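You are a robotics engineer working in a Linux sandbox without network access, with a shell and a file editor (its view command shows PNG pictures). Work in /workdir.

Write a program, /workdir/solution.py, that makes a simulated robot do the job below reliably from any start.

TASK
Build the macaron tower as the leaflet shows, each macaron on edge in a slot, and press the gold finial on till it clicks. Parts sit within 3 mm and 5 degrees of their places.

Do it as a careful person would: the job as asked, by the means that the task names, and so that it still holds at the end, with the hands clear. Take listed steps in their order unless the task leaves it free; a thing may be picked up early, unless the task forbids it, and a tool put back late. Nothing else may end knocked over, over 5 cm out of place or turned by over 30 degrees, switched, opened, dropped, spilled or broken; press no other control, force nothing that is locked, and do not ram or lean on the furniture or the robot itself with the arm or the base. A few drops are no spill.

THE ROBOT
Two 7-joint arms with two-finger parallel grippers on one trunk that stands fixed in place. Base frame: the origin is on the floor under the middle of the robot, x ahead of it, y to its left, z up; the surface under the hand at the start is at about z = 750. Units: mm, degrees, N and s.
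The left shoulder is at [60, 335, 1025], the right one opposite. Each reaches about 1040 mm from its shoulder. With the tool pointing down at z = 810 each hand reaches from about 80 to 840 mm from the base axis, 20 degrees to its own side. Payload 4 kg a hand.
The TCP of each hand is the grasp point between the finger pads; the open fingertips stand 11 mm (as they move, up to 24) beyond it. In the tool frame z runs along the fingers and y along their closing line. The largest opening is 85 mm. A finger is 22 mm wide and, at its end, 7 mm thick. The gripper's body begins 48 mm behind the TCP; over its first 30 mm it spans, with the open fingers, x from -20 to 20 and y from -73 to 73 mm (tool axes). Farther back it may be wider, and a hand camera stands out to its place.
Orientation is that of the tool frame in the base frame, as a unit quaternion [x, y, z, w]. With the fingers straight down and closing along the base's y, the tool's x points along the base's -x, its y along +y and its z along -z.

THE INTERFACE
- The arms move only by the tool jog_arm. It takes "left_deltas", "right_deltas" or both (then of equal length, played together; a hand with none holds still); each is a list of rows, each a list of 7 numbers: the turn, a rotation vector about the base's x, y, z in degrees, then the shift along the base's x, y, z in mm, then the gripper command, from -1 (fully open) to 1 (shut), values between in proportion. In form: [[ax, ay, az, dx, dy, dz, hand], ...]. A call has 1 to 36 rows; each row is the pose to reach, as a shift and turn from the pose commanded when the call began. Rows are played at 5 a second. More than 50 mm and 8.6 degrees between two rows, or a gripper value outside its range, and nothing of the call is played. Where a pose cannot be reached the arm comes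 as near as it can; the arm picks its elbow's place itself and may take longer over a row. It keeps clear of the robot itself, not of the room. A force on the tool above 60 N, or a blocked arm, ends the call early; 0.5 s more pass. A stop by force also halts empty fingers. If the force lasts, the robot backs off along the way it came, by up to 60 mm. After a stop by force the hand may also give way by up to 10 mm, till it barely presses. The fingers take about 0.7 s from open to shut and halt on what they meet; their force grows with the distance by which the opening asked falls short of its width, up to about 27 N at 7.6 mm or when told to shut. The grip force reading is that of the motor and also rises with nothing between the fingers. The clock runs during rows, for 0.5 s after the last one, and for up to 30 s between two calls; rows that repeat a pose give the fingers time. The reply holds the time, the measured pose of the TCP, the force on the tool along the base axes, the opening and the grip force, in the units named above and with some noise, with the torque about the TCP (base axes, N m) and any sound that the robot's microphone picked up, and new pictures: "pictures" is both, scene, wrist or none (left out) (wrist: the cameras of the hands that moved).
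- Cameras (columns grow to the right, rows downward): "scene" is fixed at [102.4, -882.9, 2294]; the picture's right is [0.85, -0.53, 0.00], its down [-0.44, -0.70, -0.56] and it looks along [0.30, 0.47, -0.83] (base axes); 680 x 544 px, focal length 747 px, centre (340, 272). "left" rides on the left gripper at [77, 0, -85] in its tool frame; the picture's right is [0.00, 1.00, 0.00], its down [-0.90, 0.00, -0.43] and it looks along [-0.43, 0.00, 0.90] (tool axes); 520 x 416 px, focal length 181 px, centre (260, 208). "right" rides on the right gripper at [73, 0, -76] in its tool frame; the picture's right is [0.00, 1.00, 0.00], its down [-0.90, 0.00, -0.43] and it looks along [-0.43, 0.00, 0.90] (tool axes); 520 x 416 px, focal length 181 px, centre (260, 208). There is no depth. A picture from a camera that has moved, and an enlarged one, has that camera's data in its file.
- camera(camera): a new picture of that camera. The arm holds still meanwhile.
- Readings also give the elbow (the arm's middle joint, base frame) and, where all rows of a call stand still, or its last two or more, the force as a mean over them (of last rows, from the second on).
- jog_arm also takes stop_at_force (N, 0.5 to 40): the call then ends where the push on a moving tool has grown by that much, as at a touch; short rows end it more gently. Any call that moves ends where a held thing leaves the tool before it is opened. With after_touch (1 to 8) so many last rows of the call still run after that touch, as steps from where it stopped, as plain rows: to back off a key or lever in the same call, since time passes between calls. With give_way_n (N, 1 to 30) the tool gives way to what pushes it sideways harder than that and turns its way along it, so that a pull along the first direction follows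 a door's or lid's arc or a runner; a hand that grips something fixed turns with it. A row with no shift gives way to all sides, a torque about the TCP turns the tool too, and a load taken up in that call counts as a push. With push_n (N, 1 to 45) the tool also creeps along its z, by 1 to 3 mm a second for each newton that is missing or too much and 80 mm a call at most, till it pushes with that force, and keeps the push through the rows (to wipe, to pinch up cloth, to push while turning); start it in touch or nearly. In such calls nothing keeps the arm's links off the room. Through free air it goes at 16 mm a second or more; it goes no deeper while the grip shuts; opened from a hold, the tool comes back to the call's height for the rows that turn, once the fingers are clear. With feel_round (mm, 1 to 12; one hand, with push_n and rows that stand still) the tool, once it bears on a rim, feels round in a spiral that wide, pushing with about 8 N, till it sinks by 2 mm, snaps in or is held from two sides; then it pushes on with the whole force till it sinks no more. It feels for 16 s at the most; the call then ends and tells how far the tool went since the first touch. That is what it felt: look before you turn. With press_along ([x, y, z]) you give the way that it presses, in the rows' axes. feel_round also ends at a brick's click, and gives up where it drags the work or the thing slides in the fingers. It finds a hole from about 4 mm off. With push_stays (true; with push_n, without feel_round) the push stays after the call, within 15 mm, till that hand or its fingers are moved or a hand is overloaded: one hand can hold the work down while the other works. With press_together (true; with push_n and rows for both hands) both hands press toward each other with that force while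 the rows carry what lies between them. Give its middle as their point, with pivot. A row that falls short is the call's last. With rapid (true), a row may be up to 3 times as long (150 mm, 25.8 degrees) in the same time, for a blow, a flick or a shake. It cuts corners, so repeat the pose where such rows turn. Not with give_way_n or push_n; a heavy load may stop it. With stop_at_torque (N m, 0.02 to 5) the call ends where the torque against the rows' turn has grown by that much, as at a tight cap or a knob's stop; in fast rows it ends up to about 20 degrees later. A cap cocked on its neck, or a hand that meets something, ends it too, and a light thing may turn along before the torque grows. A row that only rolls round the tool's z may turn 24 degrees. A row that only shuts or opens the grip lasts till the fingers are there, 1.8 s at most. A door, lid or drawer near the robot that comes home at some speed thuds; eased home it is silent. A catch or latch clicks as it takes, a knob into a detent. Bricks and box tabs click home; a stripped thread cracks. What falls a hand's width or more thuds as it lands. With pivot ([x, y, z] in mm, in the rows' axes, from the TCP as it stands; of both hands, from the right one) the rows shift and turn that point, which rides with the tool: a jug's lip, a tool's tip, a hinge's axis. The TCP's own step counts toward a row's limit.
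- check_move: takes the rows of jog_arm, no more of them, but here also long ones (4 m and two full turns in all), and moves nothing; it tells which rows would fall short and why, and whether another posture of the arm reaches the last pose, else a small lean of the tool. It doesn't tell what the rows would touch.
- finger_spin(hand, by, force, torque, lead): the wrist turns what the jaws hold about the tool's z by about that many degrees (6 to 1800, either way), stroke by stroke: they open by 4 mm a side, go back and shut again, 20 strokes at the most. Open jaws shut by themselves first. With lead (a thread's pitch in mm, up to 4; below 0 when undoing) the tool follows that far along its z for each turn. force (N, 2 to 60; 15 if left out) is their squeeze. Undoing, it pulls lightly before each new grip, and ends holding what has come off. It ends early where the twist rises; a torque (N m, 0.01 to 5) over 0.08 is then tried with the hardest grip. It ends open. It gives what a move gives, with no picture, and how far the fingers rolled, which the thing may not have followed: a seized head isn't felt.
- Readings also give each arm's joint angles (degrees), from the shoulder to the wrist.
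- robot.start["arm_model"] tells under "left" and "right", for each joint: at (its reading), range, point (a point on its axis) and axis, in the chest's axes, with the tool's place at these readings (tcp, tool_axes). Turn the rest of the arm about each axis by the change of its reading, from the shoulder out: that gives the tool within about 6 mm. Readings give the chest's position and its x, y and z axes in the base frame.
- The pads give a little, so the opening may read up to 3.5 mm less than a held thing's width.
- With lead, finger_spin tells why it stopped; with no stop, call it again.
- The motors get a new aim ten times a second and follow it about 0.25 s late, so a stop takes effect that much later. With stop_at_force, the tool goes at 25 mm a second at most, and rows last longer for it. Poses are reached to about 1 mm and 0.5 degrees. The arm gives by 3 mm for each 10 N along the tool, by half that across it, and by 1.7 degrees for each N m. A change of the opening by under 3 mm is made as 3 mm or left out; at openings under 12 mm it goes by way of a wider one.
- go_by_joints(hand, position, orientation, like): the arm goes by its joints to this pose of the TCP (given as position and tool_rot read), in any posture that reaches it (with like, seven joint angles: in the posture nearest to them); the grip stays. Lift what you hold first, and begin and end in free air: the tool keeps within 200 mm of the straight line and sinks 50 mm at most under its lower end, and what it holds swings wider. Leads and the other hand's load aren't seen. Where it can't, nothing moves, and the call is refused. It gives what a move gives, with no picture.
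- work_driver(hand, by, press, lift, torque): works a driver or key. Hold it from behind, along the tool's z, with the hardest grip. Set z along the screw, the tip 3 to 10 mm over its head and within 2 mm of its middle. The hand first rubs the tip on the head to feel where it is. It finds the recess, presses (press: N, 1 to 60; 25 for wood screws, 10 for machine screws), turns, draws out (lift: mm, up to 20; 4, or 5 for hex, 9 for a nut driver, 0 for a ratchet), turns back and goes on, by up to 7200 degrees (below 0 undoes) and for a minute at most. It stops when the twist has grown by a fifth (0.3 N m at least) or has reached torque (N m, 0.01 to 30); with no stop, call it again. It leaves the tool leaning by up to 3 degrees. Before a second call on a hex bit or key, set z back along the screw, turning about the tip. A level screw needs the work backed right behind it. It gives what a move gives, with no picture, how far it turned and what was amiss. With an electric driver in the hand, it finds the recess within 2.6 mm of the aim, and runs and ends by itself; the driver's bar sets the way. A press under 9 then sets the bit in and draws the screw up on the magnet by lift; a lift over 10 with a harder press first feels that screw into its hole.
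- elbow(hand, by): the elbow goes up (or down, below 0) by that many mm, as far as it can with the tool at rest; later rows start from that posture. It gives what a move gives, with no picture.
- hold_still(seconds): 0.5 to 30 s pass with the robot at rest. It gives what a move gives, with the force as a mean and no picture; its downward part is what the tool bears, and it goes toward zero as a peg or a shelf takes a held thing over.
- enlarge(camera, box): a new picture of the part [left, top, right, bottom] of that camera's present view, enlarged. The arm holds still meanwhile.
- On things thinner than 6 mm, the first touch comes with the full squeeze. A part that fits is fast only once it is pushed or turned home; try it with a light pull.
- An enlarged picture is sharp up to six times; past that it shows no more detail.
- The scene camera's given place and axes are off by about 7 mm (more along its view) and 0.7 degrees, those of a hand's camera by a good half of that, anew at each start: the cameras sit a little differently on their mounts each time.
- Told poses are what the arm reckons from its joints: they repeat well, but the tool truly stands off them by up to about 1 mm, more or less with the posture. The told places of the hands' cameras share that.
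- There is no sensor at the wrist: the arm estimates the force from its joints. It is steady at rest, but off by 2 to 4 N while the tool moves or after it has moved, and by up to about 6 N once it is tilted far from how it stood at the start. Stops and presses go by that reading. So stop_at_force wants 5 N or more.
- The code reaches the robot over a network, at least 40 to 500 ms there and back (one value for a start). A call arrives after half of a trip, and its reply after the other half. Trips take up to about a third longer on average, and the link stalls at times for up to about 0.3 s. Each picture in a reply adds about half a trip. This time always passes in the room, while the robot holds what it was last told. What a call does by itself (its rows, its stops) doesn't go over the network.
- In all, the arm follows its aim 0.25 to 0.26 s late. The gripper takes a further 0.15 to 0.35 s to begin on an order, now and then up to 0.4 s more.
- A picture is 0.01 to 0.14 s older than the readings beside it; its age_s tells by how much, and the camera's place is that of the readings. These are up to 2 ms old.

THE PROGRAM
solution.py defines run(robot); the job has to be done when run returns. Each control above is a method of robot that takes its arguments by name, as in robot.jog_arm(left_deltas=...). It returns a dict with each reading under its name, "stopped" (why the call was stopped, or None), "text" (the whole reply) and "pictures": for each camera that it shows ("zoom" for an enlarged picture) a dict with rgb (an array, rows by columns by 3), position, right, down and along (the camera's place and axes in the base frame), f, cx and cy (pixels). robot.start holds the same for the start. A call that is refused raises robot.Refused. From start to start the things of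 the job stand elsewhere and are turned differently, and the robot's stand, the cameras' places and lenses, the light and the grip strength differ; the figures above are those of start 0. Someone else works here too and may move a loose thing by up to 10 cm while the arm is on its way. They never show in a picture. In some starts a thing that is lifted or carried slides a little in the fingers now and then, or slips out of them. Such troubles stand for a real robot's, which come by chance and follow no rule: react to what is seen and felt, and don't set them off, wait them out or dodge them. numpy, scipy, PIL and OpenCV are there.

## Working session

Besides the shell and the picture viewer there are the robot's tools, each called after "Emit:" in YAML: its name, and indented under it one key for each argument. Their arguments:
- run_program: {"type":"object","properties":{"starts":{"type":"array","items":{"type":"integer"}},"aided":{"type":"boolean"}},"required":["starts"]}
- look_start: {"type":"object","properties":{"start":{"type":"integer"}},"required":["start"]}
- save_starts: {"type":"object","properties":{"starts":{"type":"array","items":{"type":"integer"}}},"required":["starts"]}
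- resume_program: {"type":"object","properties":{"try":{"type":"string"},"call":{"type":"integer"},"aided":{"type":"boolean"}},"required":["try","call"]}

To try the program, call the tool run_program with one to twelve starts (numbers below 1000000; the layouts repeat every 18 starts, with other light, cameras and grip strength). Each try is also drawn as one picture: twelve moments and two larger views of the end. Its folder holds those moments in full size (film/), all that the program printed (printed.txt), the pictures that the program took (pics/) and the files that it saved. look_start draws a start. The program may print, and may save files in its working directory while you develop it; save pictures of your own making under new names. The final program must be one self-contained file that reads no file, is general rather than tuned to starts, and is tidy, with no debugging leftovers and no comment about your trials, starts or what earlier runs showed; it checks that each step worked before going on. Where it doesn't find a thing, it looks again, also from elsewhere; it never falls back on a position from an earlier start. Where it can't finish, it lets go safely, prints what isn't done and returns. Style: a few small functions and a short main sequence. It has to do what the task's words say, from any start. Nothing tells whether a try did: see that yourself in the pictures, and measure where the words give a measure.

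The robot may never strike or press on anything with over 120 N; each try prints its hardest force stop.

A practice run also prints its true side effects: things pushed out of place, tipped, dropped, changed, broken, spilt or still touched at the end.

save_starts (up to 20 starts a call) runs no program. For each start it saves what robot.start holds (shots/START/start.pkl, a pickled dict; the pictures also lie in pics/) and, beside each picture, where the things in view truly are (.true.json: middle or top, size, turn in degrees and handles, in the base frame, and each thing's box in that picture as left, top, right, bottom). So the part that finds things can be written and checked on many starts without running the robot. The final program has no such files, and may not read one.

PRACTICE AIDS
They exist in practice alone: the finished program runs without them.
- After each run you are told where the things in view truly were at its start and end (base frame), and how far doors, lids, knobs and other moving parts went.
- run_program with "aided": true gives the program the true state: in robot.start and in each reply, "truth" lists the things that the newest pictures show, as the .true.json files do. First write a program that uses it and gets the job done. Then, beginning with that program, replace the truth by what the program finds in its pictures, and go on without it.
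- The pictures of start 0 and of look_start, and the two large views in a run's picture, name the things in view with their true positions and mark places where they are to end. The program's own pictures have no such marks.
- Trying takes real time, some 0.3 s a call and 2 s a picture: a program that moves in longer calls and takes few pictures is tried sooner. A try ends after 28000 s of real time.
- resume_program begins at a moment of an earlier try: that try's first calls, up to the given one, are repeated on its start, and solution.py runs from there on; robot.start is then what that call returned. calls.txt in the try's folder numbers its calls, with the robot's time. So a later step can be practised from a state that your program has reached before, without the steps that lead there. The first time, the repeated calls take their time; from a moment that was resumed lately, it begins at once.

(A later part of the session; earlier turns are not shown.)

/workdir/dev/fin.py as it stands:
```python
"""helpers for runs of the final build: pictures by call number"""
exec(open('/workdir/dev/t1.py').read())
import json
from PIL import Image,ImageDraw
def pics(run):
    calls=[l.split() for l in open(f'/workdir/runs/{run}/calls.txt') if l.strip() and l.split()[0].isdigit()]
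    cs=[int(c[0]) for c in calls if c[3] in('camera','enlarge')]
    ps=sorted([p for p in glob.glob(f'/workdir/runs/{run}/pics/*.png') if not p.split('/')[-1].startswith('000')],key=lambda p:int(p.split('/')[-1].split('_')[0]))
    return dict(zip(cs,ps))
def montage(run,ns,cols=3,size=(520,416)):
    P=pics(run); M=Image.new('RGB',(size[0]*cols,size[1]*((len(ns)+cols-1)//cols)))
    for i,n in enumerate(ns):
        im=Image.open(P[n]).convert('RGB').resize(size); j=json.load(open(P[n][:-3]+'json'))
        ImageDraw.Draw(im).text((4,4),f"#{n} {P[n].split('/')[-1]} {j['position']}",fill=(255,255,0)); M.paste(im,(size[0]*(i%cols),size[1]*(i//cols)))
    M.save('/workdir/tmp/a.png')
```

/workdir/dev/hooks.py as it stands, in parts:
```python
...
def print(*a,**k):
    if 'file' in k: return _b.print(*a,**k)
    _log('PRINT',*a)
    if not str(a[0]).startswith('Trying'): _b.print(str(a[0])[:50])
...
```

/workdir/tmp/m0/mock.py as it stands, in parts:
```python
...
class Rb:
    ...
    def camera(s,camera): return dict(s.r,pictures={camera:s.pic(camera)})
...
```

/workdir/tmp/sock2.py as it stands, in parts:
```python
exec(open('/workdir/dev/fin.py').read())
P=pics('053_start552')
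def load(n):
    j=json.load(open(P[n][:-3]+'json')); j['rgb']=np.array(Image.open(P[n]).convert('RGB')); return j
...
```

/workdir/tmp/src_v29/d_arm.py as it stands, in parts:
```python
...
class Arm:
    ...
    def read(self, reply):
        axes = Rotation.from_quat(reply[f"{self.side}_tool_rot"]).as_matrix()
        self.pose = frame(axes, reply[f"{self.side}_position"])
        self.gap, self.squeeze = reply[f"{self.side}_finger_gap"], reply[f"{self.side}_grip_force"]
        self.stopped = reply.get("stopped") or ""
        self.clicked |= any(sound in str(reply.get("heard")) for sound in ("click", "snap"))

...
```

Emit:
run_program:
  starts: [732,733,734,735,736,737,738,739,740,741,742,743]

```text
start 732: the program ran to its end; ended at 971 s after 835 calls; force stops 0; side effects: none; picture: runs/058_start732/film.png
truly, at the start (base frame, mm): tower base middle [662.0, -8.0, 773.0], turned 102.0 degrees; tower column middle [707.0, 394.0, 776.0], turned -32.0 degrees; large tier middle [858.0, 271.0, 768.0], turned -84.0 degrees; tower column middle [599.0, -386.0, 776.0], turned 95.0 degrees; small tier middle [853.0, -297.0, 768.0], turned -86.0 degrees; purple macaron middle [627.0, 272.0, 780.0], turned 2.0 degrees; purple macaron middle [612.0, -234.0, 780.0], turned -1.0 degrees; purple macaron middle [706.0, 160.0, 780.0], turned 2.0 degrees; purple macaron middle [687.0, -177.0, 780.0], turned -1.0 degrees; purple macaron middle [632.0, 156.0, 780.0], turned 2.0 degrees; teal macaron middle [686.0, -235.0, 780.0], turned -1.0 degrees; teal macaron middle [630.0, 214.0, 780.0], turned 2.0 degrees; teal macaron middle [701.0, 275.0, 780.0], turned 2.0 degrees; teal macaron middle [612.0, -292.0, 780.0], turned -1.0 degrees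; white macaron middle [613.0, -176.0, 780.0], turned -1.0 degrees; white macaron middle [703.0, 218.0, 780.0], turned 2.0 degrees
truly, at the end (base frame, mm): tower base middle [662.0, -8.0, 773.0], turned 102.0 degrees; large tier middle [663.0, -7.0, 842.0], turned -114.0 degrees; small tier middle [662.0, -7.0, 906.0], turned -113.0 degrees; purple macaron middle [599.0, 20.0, 784.0], turned -24.0 degrees; purple macaron middle [615.0, -60.0, 784.0], turned 47.0 degrees; purple macaron middle [697.0, -67.0, 784.0], turned -60.0 degrees; teal macaron middle [615.0, 14.0, 848.0], turned -24.0 degrees; teal macaron middle [711.0, -28.0, 848.0], turned -25.0 degrees; teal macaron middle [641.0, -55.0, 848.0], turned 66.0 degrees; white macaron middle [693.0, 17.0, 912.0], turned 38.0 degrees; white macaron middle [627.0, 8.0, 912.0], turned -23.0 degrees; white macaron middle [667.0, -48.0, 912.0], turned -83.0 degrees; tower finial middle [662.0, -7.0, 941.0], turned -89.0 degrees; macaron rack middle [649.0, -234.0, 763.0], turned -91.0 degrees
The tower is built.

start 733: the program ran to its end; ended at 1111 s after 824 calls; force stops 0; side effects: none; picture: runs/058_start733/film.png
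truly, at the start (base frame, mm): tower base middle [723.0, 44.0, 773.0], turned -94.0 degrees; tower column middle [742.0, 446.0, 776.0], turned -145.0 degrees; large tier middle [769.0, 264.0, 768.0], turned -73.0 degrees; tower column middle [456.0, -285.0, 776.0], turned -122.0 degrees; small tier middle [800.0, -151.0, 768.0], turned 173.0 degrees; purple macaron middle [498.0, 237.0, 780.0], turned -5.0 degrees; purple macaron middle [604.0, -193.0, 780.0], turned 3.0 degrees; purple macaron middle [562.0, 115.0, 780.0], turned -5.0 degrees; purple macaron middle [675.0, -132.0, 780.0], turned 3.0 degrees; purple macaron middle [489.0, 121.0, 780.0], turned -5.0 degrees; teal macaron middle [678.0, -190.0, 780.0], turned 3.0 degrees; teal macaron middle [494.0, 179.0, 780.0], turned -5.0 degrees; teal macaron middle [572.0, 230.0, 780.0], turned -5.0 degrees; teal macaron middle [607.0, -251.0, 780.0], turned 3.0 degrees; white macaron middle [601.0, -136.0, 780.0], turned 3.0 degrees; white macaron middle [567.0, 173.0, 780.0], turned -5.0 degrees
truly, at the end (base frame, mm): tower base middle [723.0, 44.0, 773.0], turned -94.0 degrees; large tier middle [724.0, 43.0, 842.0], turned -94.0 degrees; small tier middle [724.0, 44.0, 906.0], turned 147.0 degrees; purple macaron middle [777.0, 0.0, 784.0], turned -40.0 degrees; purple macaron middle [783.0, 82.0, 784.0], turned 32.0 degrees; purple macaron middle [706.0, 111.0, 784.0], turned -75.0 degrees; purple macaron middle [697.0, -22.0, 784.0], turned 68.0 degrees; purple macaron middle [655.0, 48.0, 784.0], turned -4.0 degrees; teal macaron middle [669.0, 47.0, 848.0], turned -3.0 degrees; teal macaron middle [728.0, 99.0, 848.0], turned 86.0 degrees; teal macaron middle [778.0, 39.0, 848.0], turned -3.0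 degrees; teal macaron middle [720.0, -12.0, 848.0], turned 87.0 degrees; white macaron middle [685.0, 47.0, 912.0], turned -3.0 degrees; white macaron middle [742.0, 8.0, 912.0], turned -63.0 degrees; white macaron middle [747.0, 78.0, 912.0], turned 57.0 degrees; tower finial middle [724.0, 44.0, 941.0], turned 81.0 degrees
The tower is built.

start 734: the program ran to its end; ended at 923 s after 828 calls; force stops 0; side effects: none; picture: runs/058_start734/film.png
truly, at the start (base frame, mm): tower base middle [689.0, 98.0, 773.0], turned -92.0 degrees; tower column middle [466.0, 397.0, 776.0], turned -176.0 degrees; large tier middle [795.0, 369.0, 768.0], turned -93.0 degrees; tower column middle [809.0, -108.0, 776.0], turned 68.0 degrees; small tier middle [859.0, -227.0, 768.0], turned 166.0 degrees; purple macaron middle [550.0, 361.0, 780.0], turned 0.0 degrees; purple macaron middle [545.0, -119.0, 780.0], turned -33.0 degrees; purple macaron middle [623.0, 244.0, 780.0], turned 0.0 degrees; purple macaron middle [639.0, -111.0, 780.0], turned -33.0 degrees; purple macaron middle [549.0, 245.0, 780.0], turned 0.0 degrees; teal macaron middle [607.0, -159.0, 780.0], turned -33.0 degrees; teal macaron middle [549.0, 303.0, 780.0], turned 0.0 degrees; teal macaron middle [624.0, 360.0, 780.0], turned 0.0 degrees; teal macaron middle [513.0, -167.0, 780.0], turned -33.0 degrees; white macaron middle [577.0, -70.0, 780.0], turned -33.0 degrees; white macaron middle [623.0, 302.0, 780.0], turned 0.0 degrees
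truly, at the end (base frame, mm): tower base middle [689.0, 98.0, 773.0], turned -92.0 degrees; large tier middle [689.0, 98.0, 842.0], turned -92.0 degrees; small tier middle [690.0, 98.0, 906.0], turned 148.0 degrees; purple macaron middle [619.0, 101.0, 784.0], turned -2.0 degrees; purple macaron middle [743.0, 56.0, 784.0], turned -38.0 degrees; purple macaron middle [664.0, 31.0, 784.0], turned 70.0 degrees; teal macaron middle [688.0, 44.0, 848.0], turned -93.0 degrees; teal macaron middle [742.0, 95.0, 848.0], turned -2.0 degrees; teal macaron middle [634.0, 101.0, 848.0], turned -2.0 degrees; white macaron middle [651.0, 100.0, 912.0], turned -2.0 degrees; white macaron middle [709.0, 62.0, 912.0], turned -62.0 degrees; white macaron middle [712.0, 133.0, 912.0], turned 58.0 degrees; tower finial middle [690.0, 98.0, 941.0], turned -124.0 degrees; macaron rack middle [586.0, 302.0, 763.0], turned -91.0 degrees; macaron rack middle [576.0, -139.0, 763.0], turned -123.0 degrees
The tower is built.

start 735: the program ran to its end; ended at 884 s after 801 calls; force stops 0; side effects: none; picture: runs/058_start735/film.png
truly, at the start (base frame, mm): tower base middle [604.0, -4.0, 773.0], turned -89.0 degrees; tower column middle [627.0, 381.0, 776.0], turned 87.0 degrees; large tier middle [779.0, 303.0, 768.0], turned -4.0 degrees; tower column middle [679.0, -404.0, 776.0], turned 68.0 degrees; small tier middle [823.0, -389.0, 768.0], turned -87.0 degrees; purple macaron middle [518.0, 301.0, 780.0], turned -11.0 degrees; purple macaron middle [495.0, -233.0, 780.0], turned -4.0 degrees; purple macaron middle [569.0, 173.0, 780.0], turned -11.0 degrees; purple macaron middle [573.0, -181.0, 780.0], turned -4.0 degrees; purple macaron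 middle [497.0, 187.0, 780.0], turned -11.0 degrees; teal macaron middle [569.0, -239.0, 780.0], turned -4.0 degrees; teal macaron middle [507.0, 244.0, 780.0], turned -11.0 degrees; teal macaron middle [591.0, 287.0, 780.0], turned -11.0 degrees; teal macaron middle [491.0, -291.0, 780.0], turned -4.0 degrees; white macaron middle [499.0, -175.0, 780.0], turned -4.0 degrees; white macaron middle [580.0, 230.0, 780.0], turned -11.0 degrees
truly, at the end (base frame, mm): tower base middle [604.0, -4.0, 773.0], turned -89.0 degrees; large tier middle [604.0, -5.0, 842.0], turned -89.0 degrees; small tier middle [605.0, -5.0, 906.0], turned -89.0 degrees; purple macaron middle [533.0, -5.0, 784.0], turned 1.0 degrees; purple macaron middle [584.0, -71.0, 784.0], turned 72.0 degrees; purple macaron middle [662.0, -46.0, 784.0], turned -35.0 degrees; teal macaron middle [605.0, -57.0, 848.0], turned 91.0 degrees; white macaron middle [625.0, 31.0, 912.0], turned 60.0 degrees; white macaron middle [624.0, -39.0, 912.0], turned -59.0 degrees; white macaron middle [566.0, -5.0, 912.0], turned 1.0 degrees; tower finial middle [605.0, -5.0, 941.0], turned -127.0 degrees; macaron rack middle [532.0, -236.0, 763.0], turned -94.0 degrees; macaron rack middle [543.0, 236.0, 763.0], turned -100.0 degrees
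The tower is built.

start 736: the program ran to its end; ended at 1047 s after 779 calls; force stops 0; side effects: none; picture: runs/058_start736/film.png
truly, at the start (base frame, mm): tower base middle [634.0, 99.0, 773.0], turned -179.0 degrees; tower column middle [549.0, 517.0, 776.0], turned -121.0 degrees; large tier middle [796.0, 486.0, 768.0], turned 113.0 degrees; tower column middle [554.0, -343.0, 776.0], turned -42.0 degrees; small tier middle [787.0, -286.0, 768.0], turned -176.0 degrees; purple macaron middle [504.0, 390.0, 780.0], turned 2.0 degrees; purple macaron middle [577.0, -154.0, 780.0], turned -12.0 degrees; purple macaron middle [583.0, 277.0, 780.0], turned 2.0 degrees; purple macaron middle [661.0, -112.0, 780.0], turned -12.0 degrees; purple macaron middle [509.0, 274.0, 780.0], turned 2.0 degrees; teal macaron middle [649.0, -169.0, 780.0], turned -12.0 degrees; teal macaron middle [507.0, 332.0, 780.0], turned 2.0 degrees; teal macaron middle [578.0, 393.0, 780.0], turned 2.0 degrees; teal macaron middle [565.0, -211.0, 780.0], turned -12.0 degrees; white macaron middle [589.0, -98.0, 780.0], turned -12.0 degrees; white macaron middle [581.0, 335.0, 780.0], turned 2.0 degrees
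truly, at the end (base frame, mm): tower base middle [634.0, 99.0, 773.0], turned -179.0 degrees; tower column middle [634.0, 98.0, 810.0], turned 11.0 degrees; large tier middle [634.0, 99.0, 842.0], turned 73.0 degrees; tower column middle [635.0, 99.0, 874.0], turned 162.0 degrees; small tier middle [635.0, 99.0, 906.0], turned -108.0 degrees; purple macaron middle [677.0, 42.0, 784.0], turned -53.0 degrees; purple macaron middle [568.0, 119.0, 784.0], turned -17.0 degrees; purple macaron middle [701.0, 122.0, 784.0], turned 18.0 degrees; purple macaron middle [594.0, 43.0, 784.0], turned 55.0 degrees; purple macaron middle [633.0, 168.0, 784.0], turned -90.0 degrees; teal macaron middle [650.0, 149.0, 848.0], turned 73.0 degrees; teal macaron middle [687.0, 83.0, 848.0], turned -18.0 degrees; teal macaron middle [583.0, 114.0, 848.0], turned -17.0 degrees; teal macaron middle [619.0, 48.0, 848.0], turned 73.0 degrees; white macaron middle [599.0, 112.0, 912.0], turned -18.0 degrees; white macaron middle [644.0, 59.0, 912.0], turned -78.0 degrees
The tower is built.

start 737: the program ran to its end; ended at 901 s after 818 calls; force stops 0; side effects: none; picture: runs/058_start737/film.png
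truly, at the start (base frame, mm): tower base middle [620.0, -69.0, 773.0], turned -97.0 degrees; tower column middle [611.0, 333.0, 776.0], turned -94.0 degrees; large tier middle [747.0, 226.0, 768.0], turned -92.0 degrees; tower column middle [515.0, -443.0, 776.0], turned 3.0 degrees; small tier middle [777.0, -396.0, 768.0], turned -124.0 degrees; purple macaron middle [470.0, 195.0, 780.0], turned 28.0 degrees; purple macaron middle [487.0, -299.0, 780.0], turned -1.0 degrees; purple macaron middle [590.0, 127.0, 780.0], turned 28.0 degrees; purple macaron middle [561.0, -242.0, 780.0], turned -1.0 degrees; purple macaron middle [524.0, 93.0, 780.0], turned 28.0 degrees; teal macaron middle [561.0, -300.0, 780.0], turned -1.0 degrees; teal macaron middle [497.0, 144.0, 780.0], turned 28.0 degrees; teal macaron middle [535.0, 230.0, 780.0], turned 28.0 degrees; teal macaron middle [486.0, -357.0, 780.0], turned -1.0 degrees; white macaron middle [487.0, -241.0, 780.0], turned -1.0 degrees; white macaron middle [562.0, 179.0, 780.0], turned 28.0 degrees
truly, at the end (base frame, mm): tower base middle [620.0, -69.0, 773.0], turned -97.0 degrees; large tier middle [621.0, -69.0, 842.0], turned -96.0 degrees; small tier middle [621.0, -69.0, 906.0], turned -97.0 degrees; purple macaron middle [551.0, -60.0, 784.0], turned -7.0 degrees; purple macaron middle [672.0, -118.0, 784.0], turned -43.0 degrees; purple macaron middle [607.0, -2.0, 784.0], turned -79.0 degrees; purple macaron middle [590.0, -131.0, 784.0], turned 66.0 degrees; purple macaron middle [682.0, -34.0, 784.0], turned 29.0 degrees; teal macaron middle [675.0, -75.0, 848.0], turned -6.0 degrees; teal macaron middle [626.0, -14.0, 848.0], turned -96.0 degrees; teal macaron middle [568.0, -63.0, 848.0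], turned -6.0 degrees; white macaron middle [583.0, -65.0, 912.0], turned -7.0 degrees; white macaron middle [636.0, -104.0, 912.0], turned -67.0 degrees; white macaron middle [645.0, -36.0, 912.0], turned 53.0 degrees; tower finial middle [621.0, -69.0, 941.0], turned 80.0 degrees; macaron rack middle [524.0, -300.0, 763.0], turned -91.0 degrees
The tower is built.

start 738: the program ran to its end; ended at 1615 s after 1168 calls; force stops 0; side effects: none; picture: runs/058_start738/film.png
truly, at the start (base frame, mm): tower base middle [640.0, -13.0, 773.0], turned -80.0 degrees; tower column middle [435.0, 233.0, 776.0], turned -134.0 degrees; large tier middle [768.0, 252.0, 768.0], turned -90.0 degrees; tower column middle [521.0, -397.0, 776.0], turned -154.0 degrees; small tier middle [753.0, -338.0, 768.0], turned -76.0 degrees; purple macaron middle [559.0, 274.0, 780.0], turned 3.0 degrees; purple macaron middle [483.0, -258.0, 780.0], turned 11.0 degrees; purple macaron middle [639.0, 162.0, 780.0], turned 3.0 degrees; purple macaron middle [545.0, -187.0, 780.0], turned 11.0 degrees; purple macaron middle [565.0, 158.0, 780.0], turned 3.0 degrees; teal macaron middle [556.0, -244.0, 780.0], turned 11.0 degrees; teal macaron middle [562.0, 216.0, 780.0], turned 3.0 degrees; teal macaron middle [633.0, 278.0, 780.0], turned 3.0 degrees; teal macaron middle [494.0, -315.0, 780.0], turned 11.0 degrees; white macaron middle [473.0, -201.0, 780.0], turned 11.0 degrees; white macaron middle [636.0, 220.0, 780.0], turned 3.0 degrees
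truly, at the end (base frame, mm): tower base middle [640.0, -13.0, 773.0], turned -80.0 degrees; large tier middle [640.0, -14.0, 842.0], turned -81.0 degrees; tower column middle [495.0, -396.0, 763.0], turned -112.0 degrees; small tier middle [753.0, -338.0, 768.0], turned -76.0 degrees; purple macaron middle [701.0, -44.0, 784.0], turned -26.0 degrees; purple macaron middle [630.0, -83.0, 784.0], turned 81.0 degrees; purple macaron middle [570.0, -25.0, 784.0], turned 10.0 degrees; purple macaron middle [607.0, 49.0, 784.0], turned -63.0 degrees; teal macaron middle [692.0, -6.0, 848.0], turned 9.0 degrees; teal macaron middle [633.0, 39.0, 848.0], turned -81.0 degrees; teal macaron middle [588.0, -22.0, 848.0], turned 9.0 degrees; teal macaron middle [648.0, -66.0, 848.0], turned 99.0 degrees; white macaron middle [473.0, -201.0, 780.0], turned 11.0 degrees; white macaron middle [636.0, 220.0, 780.0], turned 3.0 degrees; white macaron middle [567.0, -301.0, 780.0], turned 11.0 degrees; tower finial middle [616.0, -430.0, 765.0], turned 15.0 degrees
Trying again: the column slipped out of the fingers.
Trying again: the column slipped out of the fingers.
Trying again: the fingers met something on the way to the column.
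Trying again: the fingers met something on the way to the column.
Trying again: the fingers met something on the way to the column.
Trying again: the fingers met something on the way to the column.
Trying again: the fingers met something on the way to the column.
Trying again: the fingers met something on the way to the column.
Trying again: the fingers met something on the way to the column.
Stopped: the fingers met something on the way to the column. Not done: set the column, set the small tier, set the white macaron, set the white macaron, set the white macaron, set the finial, press the finial home.

start 739: the program ran to its end; ended at 991 s after 857 calls; force stops 0; side effects: none; picture: runs/058_start739/film.png
truly, at the start (base frame, mm): tower base middle [510.0, -61.0, 773.0], turned -98.0 degrees; tower column middle [471.0, 127.0, 776.0], turned -66.0 degrees; large tier middle [834.0, 288.0, 768.0], turned 123.0 degrees; tower column middle [409.0, -442.0, 776.0], turned 105.0 degrees; small tier middle [745.0, -240.0, 768.0], turned 100.0 degrees; purple macaron middle [551.0, 210.0, 780.0], turned 9.0 degrees; purple macaron middle [481.0, -307.0, 780.0], turned 20.0 degrees; purple macaron middle [641.0, 107.0, 780.0], turned 9.0 degrees; purple macaron middle [531.0, -227.0, 780.0], turned 20.0 degrees; purple macaron middle [568.0, 95.0, 780.0], turned 9.0 degrees; teal macaron middle [550.0, -281.0, 780.0], turned 20.0 degrees; teal macaron middle [560.0, 153.0, 780.0], turned 9.0 degrees; teal macaron middle [624.0, 221.0, 780.0], turned 9.0 degrees; teal macaron middle [501.0, -361.0, 780.0], turned 20.0 degrees; white macaron middle [461.0, -252.0, 780.0], turned 20.0 degrees; white macaron middle [633.0, 164.0, 780.0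], turned 9.0 degrees
truly, at the end (base frame, mm): tower base middle [510.0, -61.0, 773.0], turned -98.0 degrees; large tier middle [511.0, -61.0, 842.0], turned -8.0 degrees; tower column middle [511.0, -61.0, 874.0], turned 107.0 degrees; small tier middle [512.0, -60.0, 906.0], turned 144.0 degrees; purple macaron middle [480.0, -125.0, 784.0], turned 65.0 degrees; purple macaron middle [560.0, -108.0, 784.0], turned -43.0 degrees; purple macaron middle [439.0, -52.0, 784.0], turned -8.0 degrees; teal macaron middle [564.0, -69.0, 848.0], turned -7.0 degrees; teal macaron middle [456.0, -54.0, 848.0], turned -8.0 degrees; teal macaron middle [503.0, -114.0, 848.0], turned 83.0 degrees; white macaron middle [536.0, -27.0, 912.0], turned 54.0 degrees; white macaron middle [528.0, -98.0, 912.0], turned -66.0 degrees; white macaron middle [470.0, -57.0, 912.0], turned -5.0 degrees; tower finial middle [512.0, -60.0, 941.0], turned -72.0 degrees; macaron rack middle [516.0, -294.0, 763.0], turned -70.0 degrees; macaron rack middle [596.0, 158.0, 763.0], turned -81.0 degrees
Trying again: the large tier slipped out of the fingers.
The tower is built.

start 740: the program ran to its end; ended at 1120 s after 789 calls; force stops 0; side effects: none; picture: runs/058_start740/film.png
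truly, at the start (base frame, mm): tower base middle [690.0, 49.0, 773.0], turned -176.0 degrees; tower column middle [523.0, 388.0, 776.0], turned 75.0 degrees; large tier middle [833.0, 389.0, 768.0], turned 18.0 degrees; tower column middle [402.0, -264.0, 776.0], turned -7.0 degrees; small tier middle [854.0, -261.0, 768.0], turned 154.0 degrees; purple macaron middle [553.0, 318.0, 780.0], turned 0.0 degrees; purple macaron middle [557.0, -190.0, 780.0], turned -33.0 degrees; purple macaron middle [627.0, 202.0, 780.0], turned 0.0 degrees; purple macaron middle [650.0, -181.0, 780.0], turned -33.0 degrees; purple macaron middle [553.0, 202.0, 780.0], turned 0.0 degrees; teal macaron middle [619.0, -229.0, 780.0], turned -33.0 degrees; teal macaron middle [553.0, 260.0, 780.0], turned 0.0 degrees; teal macaron middle [627.0, 318.0, 780.0], turned 0.0 degrees; teal macaron middle [525.0, -238.0, 780.0], turned -33.0 degrees; white macaron middle [588.0, -141.0, 780.0], turned -33.0 degrees; white macaron middle [627.0, 260.0, 780.0], turned 0.0 degrees
truly, at the end (base frame, mm): tower base middle [690.0, 49.0, 773.0], turned -176.0 degrees; large tier middle [691.0, 49.0, 842.0], turned -14.0 degrees; small tier middle [692.0, 49.0, 906.0], turned 138.0 degrees; purple macaron middle [622.0, 66.0, 784.0], turned -14.0 degrees; purple macaron middle [686.0, 117.0, 784.0], turned -86.0 degrees; purple macaron middle [653.0, -9.0, 784.0], turned 58.0 degrees; teal macaron middle [705.0, 102.0, 848.0], turned 76.0 degrees; teal macaron middle [640.0, 61.0, 848.0], turned -14.0 degrees; teal macaron middle [678.0, -5.0, 848.0], turned 76.0 degrees; white macaron middle [651.0, 58.0, 912.0], turned -12.0 degrees; white macaron middle [705.0, 11.0, 912.0], turned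 -72.0 degrees; white macaron middle [719.0, 78.0, 912.0], turned 49.0 degrees; tower finial middle [692.0, 49.0, 941.0], turned -100.0 degrees; macaron rack middle [590.0, 260.0, 763.0], turned -90.0 degrees; macaron rack middle [588.0, -210.0, 763.0], turned -123.0 degrees
The tower is built.

start 741: the program ran to its end; ended at 1433 s after 959 calls; force stops 0; side effects: none; picture: runs/058_start741/film.png
truly, at the start (base frame, mm): tower base middle [625.0, -61.0, 773.0], turned 93.0 degrees; tower column middle [508.0, 101.0, 776.0], turned 44.0 degrees; large tier middle [876.0, 292.0, 768.0], turned -11.0 degrees; tower column middle [502.0, -448.0, 776.0], turned -142.0 degrees; small tier middle [684.0, -271.0, 768.0], turned 75.0 degrees; purple macaron middle [598.0, 213.0, 780.0], turned -3.0 degrees; purple macaron middle [456.0, -290.0, 780.0], turned 4.0 degrees; purple macaron middle [667.0, 93.0, 780.0], turned -3.0 degrees; purple macaron middle [526.0, -227.0, 780.0], turned 4.0 degrees; purple macaron middle [593.0, 97.0, 780.0], turned -3.0 degrees; teal macaron middle [530.0, -285.0, 780.0], turned 4.0 degrees; teal macaron middle [595.0, 155.0, 780.0], turned -3.0 degrees; teal macaron middle [672.0, 209.0, 780.0], turned -3.0 degrees; teal macaron middle [461.0, -348.0, 780.0], turned 4.0 degrees; white macaron middle [452.0, -232.0, 780.0], turned 4.0 degrees; white macaron middle [669.0, 151.0, 780.0], turned -3.0 degrees
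truly, at the end (base frame, mm): tower base middle [625.0, -61.0, 773.0], turned 93.0 degrees; large tier middle [624.0, -61.0, 842.0], turned -123.0 degrees; small tier middle [624.0, -61.0, 906.0], turned 116.0 degrees; purple macaron middle [566.0, -23.0, 784.0], turned -33.0 degrees; purple macaron middle [649.0, -125.0, 784.0], turned -69.0 degrees; purple macaron middle [571.0, -105.0, 784.0], turned 38.0 degrees; teal macaron middle [594.0, -105.0, 848.0], turned 56.0 degrees; teal macaron middle [580.0, -32.0, 848.0], turned -33.0 degrees; teal macaron middle [668.0, -90.0, 848.0], turned -33.0 degrees; white macaron middle [659.0, -45.0, 912.0], turned 26.0 degrees; white macaron middle [621.0, -100.0, 912.0], turned 86.0 degrees; tower finial middle [703.0, -434.0, 779.0], turned 152.0 degrees; macaron rack middle [493.0, -287.0, 763.0], turned -86.0 degrees
Trying again: the large tier slipped out of the fingers.
Trying again: the finial slipped out of the fingers.
Trying again: the finial is out of sight.
Trying again: the finial is out of sight.
Trying again: the finial is out of sight.
Trying again: the finial is out of sight.
Trying again: the finial is out of sight.
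Trying again: the finial is out of sight.
Stopped: the finial is out of sight. Not done: set the finial, press the finial home.

start 742: the program ran to its end; ended at 1135 s after 818 calls; force stops 0; side effects: none; picture: runs/058_start742/film.png
truly, at the start (base frame, mm): tower base middle [574.0, -3.0, 773.0], turned -100.0 degrees; tower column middle [739.0, 282.0, 776.0], turned -176.0 degrees; large tier middle [815.0, 93.0, 768.0], turned -79.0 degrees; tower column middle [676.0, -419.0, 776.0], turned 96.0 degrees; small tier middle [798.0, -327.0, 768.0], turned -75.0 degrees; purple macaron middle [594.0, 298.0, 780.0], turned -7.0 degrees; purple macaron middle [566.0, -221.0, 780.0], turned -2.0 degrees; purple macaron middle [653.0, 174.0, 780.0], turned -7.0 degrees; purple macaron middle [642.0, -165.0, 780.0], turned -2.0 degrees; purple macaron middle [580.0, 183.0, 780.0], turned -7.0 degrees; teal macaron middle [640.0, -223.0, 780.0], turned -2.0 degrees; teal macaron middle [587.0, 241.0, 780.0], turned -7.0 degrees; teal macaron middle [668.0, 289.0, 780.0], turned -7.0 degrees; teal macaron middle [564.0, -278.0, 780.0], turned -2.0 degrees; white macaron middle [568.0, -163.0, 780.0], turned -2.0 degrees; white macaron middle [660.0, 231.0, 780.0], turned -7.0 degrees
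truly, at the end (base frame, mm): tower base middle [574.0, -3.0, 773.0], turned -100.0 degrees; large tier middle [575.0, -4.0, 842.0], turned -101.0 degrees; small tier middle [575.0, -3.0, 906.0], turned 19.0 degrees; purple macaron middle [505.0, 10.0, 784.0], turned -11.0 degrees; purple macaron middle [622.0, -53.0, 784.0], turned -46.0 degrees; purple macaron middle [541.0, -64.0, 784.0], turned 61.0 degrees; teal macaron middle [564.0, -57.0, 848.0], turned 78.0 degrees; teal macaron middle [522.0, 7.0, 848.0], turned -11.0 degrees; teal macaron middle [629.0, -14.0, 848.0], turned -11.0 degrees; white macaron middle [600.0, 27.0, 912.0], turned 49.0 degrees; white macaron middle [589.0, -39.0, 912.0], turned -71.0 degrees; white macaron middle [535.0, 5.0, 912.0], turned -11.0 degrees; tower finial middle [575.0, -3.0, 941.0], turned -41.0 degrees; macaron rack middle [603.0, -222.0, 763.0], turned -92.0 degrees; macaron rack middle [624.0, 236.0, 763.0], turned -97.0 degrees
The tower is built.

start 743: the program ran to its end; ended at 1020 s after 820 calls; force stops 0; side effects: none; picture: runs/058_start743/film.png
truly, at the start (base frame, mm): tower base middle [649.0, 1.0, 773.0], turned -86.0 degrees; tower column middle [478.0, 116.0, 776.0], turned 92.0 degrees; large tier middle [807.0, 357.0, 768.0], turned 156.0 degrees; tower column middle [727.0, -179.0, 776.0], turned -166.0 degrees; small tier middle [774.0, -359.0, 768.0], turned 1.0 degrees; purple macaron middle [569.0, 291.0, 780.0], turned -10.0 degrees; purple macaron middle [464.0, -243.0, 780.0], turned 18.0 degrees; purple macaron middle [621.0, 163.0, 780.0], turned -10.0 degrees; purple macaron middle [516.0, -165.0, 780.0], turned 18.0 degrees; purple macaron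 middle [548.0, 176.0, 780.0], turned -10.0 degrees; teal macaron middle [534.0, -221.0, 780.0], turned 18.0 degrees; teal macaron middle [558.0, 234.0, 780.0], turned -10.0 degrees; teal macaron middle [642.0, 277.0, 780.0], turned -10.0 degrees; teal macaron middle [481.0, -298.0, 780.0], turned 18.0 degrees; white macaron middle [446.0, -188.0, 780.0], turned 18.0 degrees; white macaron middle [631.0, 220.0, 780.0], turned -10.0 degrees
truly, at the end (base frame, mm): tower base middle [649.0, 1.0, 773.0], turned -86.0 degrees; large tier middle [649.0, 1.0, 842.0], turned 93.0 degrees; small tier middle [650.0, 1.0, 906.0], turned 34.0 degrees; purple macaron middle [578.0, -4.0, 784.0], turned 4.0 degrees; purple macaron middle [632.0, -66.0, 784.0], turned 76.0 degrees; purple macaron middle [707.0, -36.0, 784.0], turned -32.0 degrees; teal macaron middle [595.0, -2.0, 848.0], turned 3.0 degrees; teal macaron middle [702.0, 3.0, 848.0], turned 3.0 degrees; teal macaron middle [651.0, -52.0, 848.0], turned 93.0 degrees; white macaron middle [611.0, -2.0, 912.0], turned 4.0 degrees; white macaron middle [672.0, -33.0, 912.0], turned -56.0 degrees; white macaron middle [667.0, 39.0, 912.0], turned 64.0 degrees; tower finial middle [650.0, 1.0, 941.0], turned 107.0 degrees; macaron rack middle [499.0, -231.0, 763.0], turned -72.0 degrees; macaron rack middle [595.0, 227.0, 763.0], turned -100.0 degrees
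Trying again: the finial is not where it was.
The tower is built.
```

```bash
cd /workdir && python3 - <<'E'
exec(open('dev/fin.py').read())
for run in ('058_start738','058_start741'):
    P=pics(run)
    L=[l.split() for l in open(f'runs/{run}/calls.txt') if l.strip() and l.split()[0].isdigit()]
    calls={int(l[0]):float(l[1]) for l in L}
    lo,hi=(515,700) if '738' in run else (790,880)
    print(run)
    print(' '.join(f"{n}{'z' if 'zoom' in p else p.split('_')[-1][0]}{'' if 'zoom' in p else tuple(int(v) for v in json.load(open(p[:-3]+'json'))['position'])}".replace(' ','') for n,p in P.items() if lo<n<hi))
E
```

```text
058_start738
516z 521r(525,-397,948) 522z 528l(549,197,923) 529z 535l(536,202,895) 536z 540l(658,76,981) 541z 542l(658,76,982) 543z 546l(660,85,912) 547z 553l(664,90,1005) 554z 558l(807,239,1025) 559z 565l(824,232,940) 566z 570l(552,6,1020) 571z 572l(552,6,1020) 573z 576l(700,-23,998) 577z 583l(635,-10,1049) 584z 589l(711,281,961) 590z 601l(712,281,931) 602z 605l(651,-12,1064) 606z 607l(651,-12,1064) 608z 611l(655,-11,988) 612z 618l(652,-12,1093) 619z 620l(652,-12,1093) 621z 625l(641,219,961) 626z 643l(641,220,931) 644z 647l(645,-24,1063) 648z 649l(645,-24,1063) 650z 653l(642,-27,986) 654z 660l(640,-25,1092) 661z 662l(640,-25,1092) 663z 668r(628,-227,962) 669z 686r(630,-231,932) 687z 690r(612,-18,1062) 691z 692r(612,-18,1062) 693z 696r(739,6,1000) 697z
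058_start741
791r(665,-487,933) 792z 798r(660,-488,902) 799z 806r(661,-439,984) 807z 810r(587,-1,1197) 811z 812r(587,-1,1197) 813z 814z 815z 816z 819l(541,23,1153) 821l(541,293,1153) 824r(538,-23,1154) 825z 827r(539,-293,1154) 828z 831r(733,-433,950) 832z 835r(587,-1,1197) 836z 837r(587,-1,1197) 838z 839z 840z 841z 844l(540,23,1153) 846l(540,293,1154) 849r(539,-23,1154) 850z 852r(539,-293,1155) 853z 856r(732,-433,951) 857z 860r(588,-1,1196) 861z 862r(588,-1,1196) 863z 864z 865z 866z 869l(540,23,1153) 871l(540,293,1153) 874r(538,-23,1154) 875z 877r(539,-293,1155) 878z
```

```bash
cd /workdir && python3 - <<'E'
exec(open('dev/fin.py').read())
P=pics('058_start738')
print(' '.join(f"{n}{'z' if 'zoom' in p else p.split('_')[-1][0]}{'' if 'zoom' in p else tuple(int(v) for v in json.load(open(p[:-3]+'json'))['position'])}".replace(' ','') for n,p in P.items() if 750<n<960 and not('zoom' in p) and json.load(open(p[:-3]+'json'))['position'][1]<-250))
montage('058_start741',[798,799,806,827,828,831,832],cols=4,size=(440,352))
E
```

```text
755l(388,-282,1021) 807r(540,-293,1155) 811r(525,-398,948) 820l(388,-281,1020) 871r(538,-293,1154) 876r(525,-398,948) 885l(389,-281,1020) 936r(539,-293,1154) 940r(525,-398,948) 949l(387,-281,1020)
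```

View /workdir/tmp/a.png

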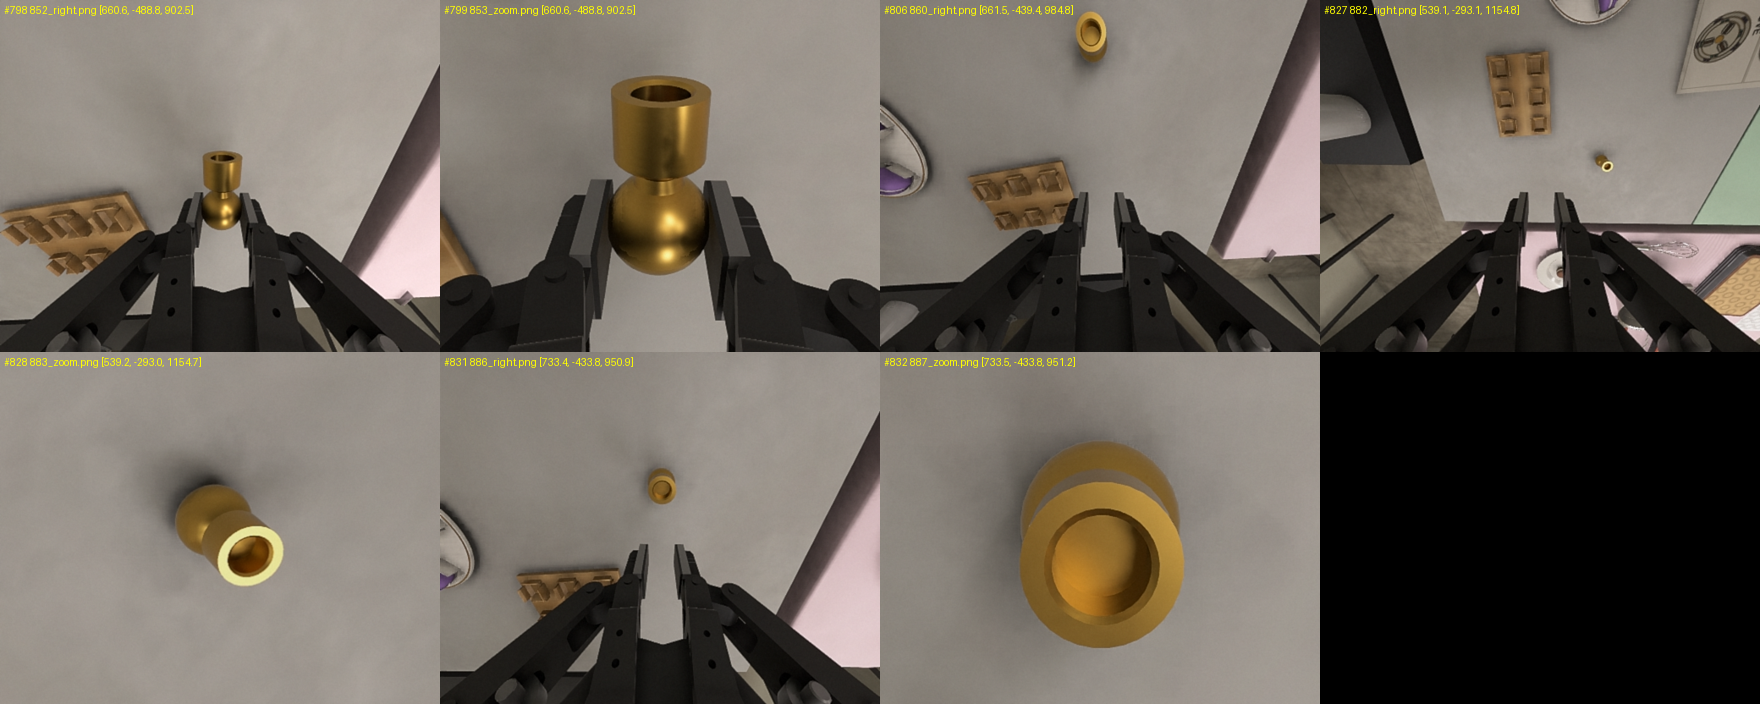

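```bash
cd /workdir && python3 - <<'E'
exec(open('dev/fin.py').read())
P=pics('058_start738')
print(' '.join(f"{n}{'z' if 'zoom' in p else p.split('_')[-1][0]}{'' if 'zoom' in p else tuple(int(v) for v in json.load(open(p[:-3]+'json'))['position'])}".replace(' ','') for n,p in P.items() if 700<n<830 and not('zoom' in p)))
montage('058_start738',[755,756,807,811,812,820,821,885],cols=4,size=(440,352))
E
awk '$1>=811 && $1<=830' runs/058_start738/calls.txt | tr '\n' ';'
```

```text
703r(611,-14,1093) 705r(611,-14,1093) 710r(567,-302,962) 728r(567,-302,932) 732r(637,-2,1064) 734r(637,-2,1064) 738r(638,-1,989) 745r(640,-3,1094) 747r(640,-3,1094) 755l(388,-282,1021) 762r(606,45,1132) 764r(607,44,1132) 772l(540,23,1153) 787l(540,293,1154) 800r(539,-22,1155) 807r(540,-293,1155) 811r(525,-398,948) 820l(388,-281,1020) 827r(607,44,1131) 829r(607,44,1132)
811 1134.8 s camera;812 1135.3 s enlarge;813 1138.0 s jog_arm;814 1139.9 s go_by_joints;815 1144.1 s go_by_joints;816 1147.1 s go_by_joints;817 1149.8 s jog_arm;818 1150.9 s jog_arm;819 1152.2 s jog_arm;820 1152.5 s camera;821 1153.1 s enlarge;822 1154.4 s jog_arm;823 1155.5 s jog_arm;824 1156.6 s jog_arm;825 1162.6 s go_by_joints;826 1166.6 s go_by_joints;827 1167.0 s camera;828 1167.7 s enlarge;829 1168.2 s camera;830 1168.8 s enlarge;
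```

View /workdir/tmp/a.png

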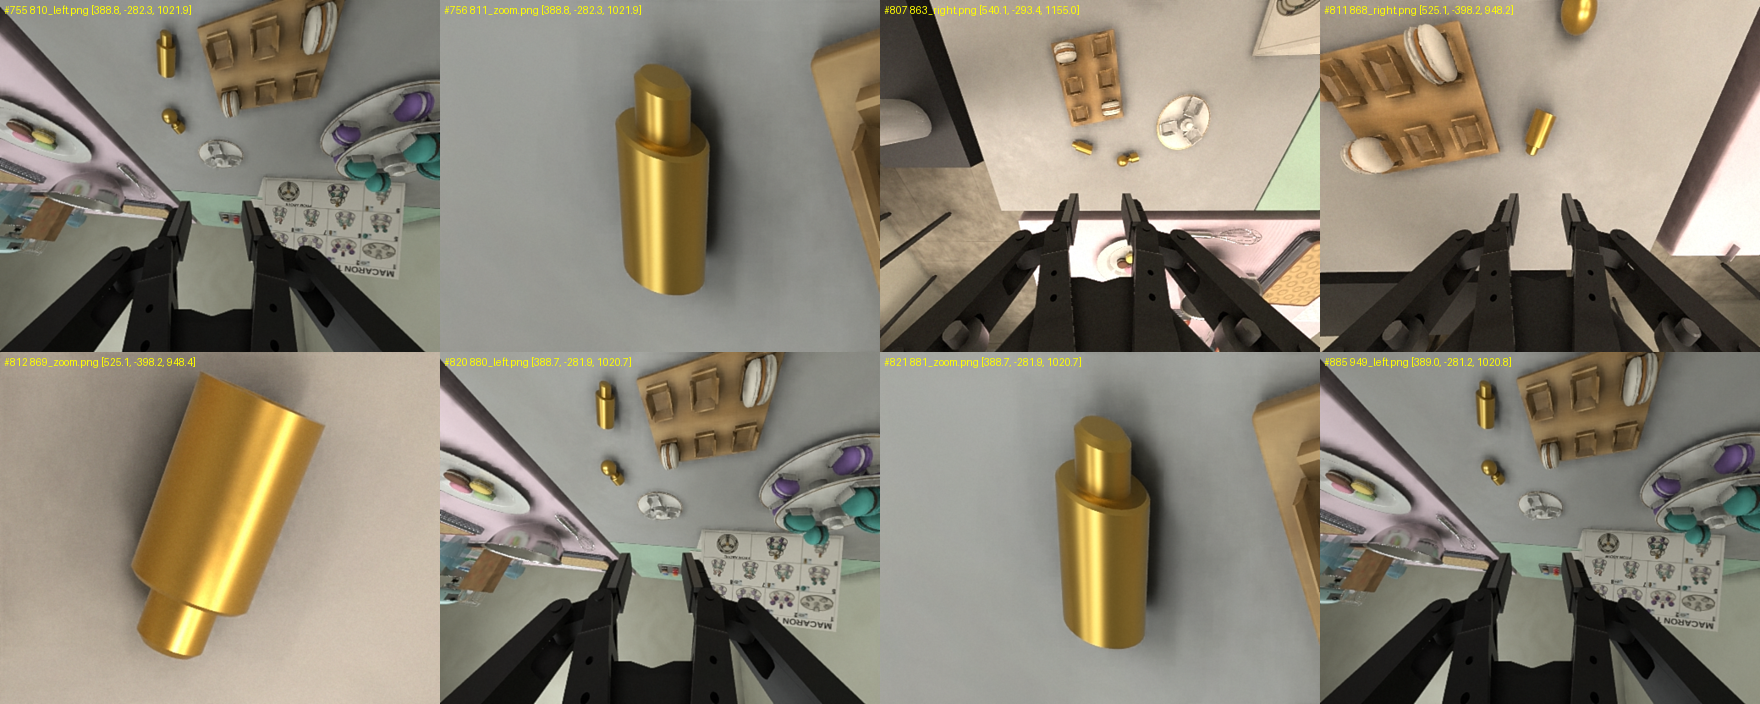

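```bash
cd /workdir && cat > solution.py <<'E'
def run(robot):
    print(robot.start["text"])
    robot.camera(camera="scene")
    print(robot.check_move(left_deltas=[[0, 0, 0, 20, -20, -60, 0], [0, 0, 0, 40, -40, -120, 0]])["text"])
E
```

```text
(no output)
```

Emit:
resume_program:
  try: "058_start738"
  call: 822

```text
start 738: the program ran to its end; ended at 1153 s after 2 calls; force stops 0; side effects: none; picture: runs/059_start738/film.png
truly, at the start (base frame, mm): tower base middle [640.0, -13.0, 773.0], turned -80.0 degrees; tower column middle [435.0, 233.0, 776.0], turned -134.0 degrees; large tier middle [768.0, 252.0, 768.0], turned -90.0 degrees; tower column middle [521.0, -397.0, 776.0], turned -154.0 degrees; small tier middle [753.0, -338.0, 768.0], turned -76.0 degrees; purple macaron middle [559.0, 274.0, 780.0], turned 3.0 degrees; purple macaron middle [483.0, -258.0, 780.0], turned 11.0 degrees; purple macaron middle [639.0, 162.0, 780.0], turned 3.0 degrees; purple macaron middle [545.0, -187.0, 780.0], turned 11.0 degrees; purple macaron middle [565.0, 158.0, 780.0], turned 3.0 degrees; teal macaron middle [556.0, -244.0, 780.0], turned 11.0 degrees; teal macaron middle [562.0, 216.0, 780.0], turned 3.0 degrees; teal macaron middle [633.0, 278.0, 780.0], turned 3.0 degrees; teal macaron middle [494.0, -315.0, 780.0], turned 11.0 degrees; white macaron middle [473.0, -201.0, 780.0], turned 11.0 degrees; white macaron middle [636.0, 220.0, 780.0], turned 3.0 degrees
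truly, at the end (base frame, mm): tower base middle [640.0, -13.0, 773.0], turned -80.0 degrees; tower column middle [640.0, -14.0, 811.0], turned -36.0 degrees; large tier middle [640.0, -14.0, 842.0], turned -81.0 degrees; tower column middle [495.0, -396.0, 763.0], turned -112.0 degrees; small tier middle [753.0, -338.0, 768.0], turned -76.0 degrees; purple macaron middle [701.0, -44.0, 784.0], turned -26.0 degrees; purple macaron middle [630.0, -83.0, 784.0], turned 81.0 degrees; purple macaron middle [570.0, -25.0, 784.0], turned 10.0 degrees; purple macaron middle [688.0, 36.0, 784.0], turned 46.0 degrees; purple macaron middle [607.0, 49.0, 784.0], turned -63.0 degrees; teal macaron middle [692.0, -6.0, 848.0], turned 9.0 degrees; teal macaron middle [633.0, 39.0, 848.0], turned -81.0 degrees; teal macaron middle [588.0, -22.0, 848.0], turned 9.0 degrees; teal macaron middle [648.0, -66.0, 848.0], turned 99.0 degrees; white macaron middle [473.0, -201.0, 780.0], turned 11.0 degrees; white macaron middle [636.0, 220.0, 780.0], turned 3.0 degrees
t: 1151.8
left_position: [499.5, -293.0, 999.5]
left_tool_rot: [0.02, 0.947, -0.067, 0.313]
left_wrist_force: [2.7, 2.3, 1.0]
left_torque: [-0.49, 0.29, -0.24]
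left_finger_gap: 40.8
left_grip_force: 0.0
left_joint angles: [64.6, 50.4, -3.7, 48.5, 36.7, 61.7, 103.9]
left_elbow: [203.9, 40.1, 1294.0]
left hand out of reach, approached as far as the arm can: row 1 (row 1: the arm would meet the other arm; short by 30.0 mm and 3.0 degrees)
right_position: [369.8, -370.1, 1079.9]
right_tool_rot: [1.0, -0.001, 0.0, 0.001]
right_wrist_force: [-0.3, 0.4, -1.6]
right_torque: [-0.15, -0.04, -0.1]
right_finger_gap: 37.6
right_grip_force: 0.0
right_joint angles: [-8.1, 0.4, -0.6, 99.9, 0.1, 79.7, 7.4]
right_elbow: [61.9, -336.1, 1446.0]
left joints allow a turn about the tool's z of: [80.0, -40.0]
chest position: [-0.1, 0.0, 1024.8]
chest axes: [[1.0, 0.0, 0.0], [0.0, 1.0, 0.0], [0.0, 0.0, 1.0]]
left hand would fall short: row 1, 2 (row 1: the arm would meet the other arm; short by 66.0 mm and 0.0 degrees; no clear posture reaches the last pose from here; it does with the tool turned by [-12.0, 0.0, -9.0] degrees about the base axes)
```

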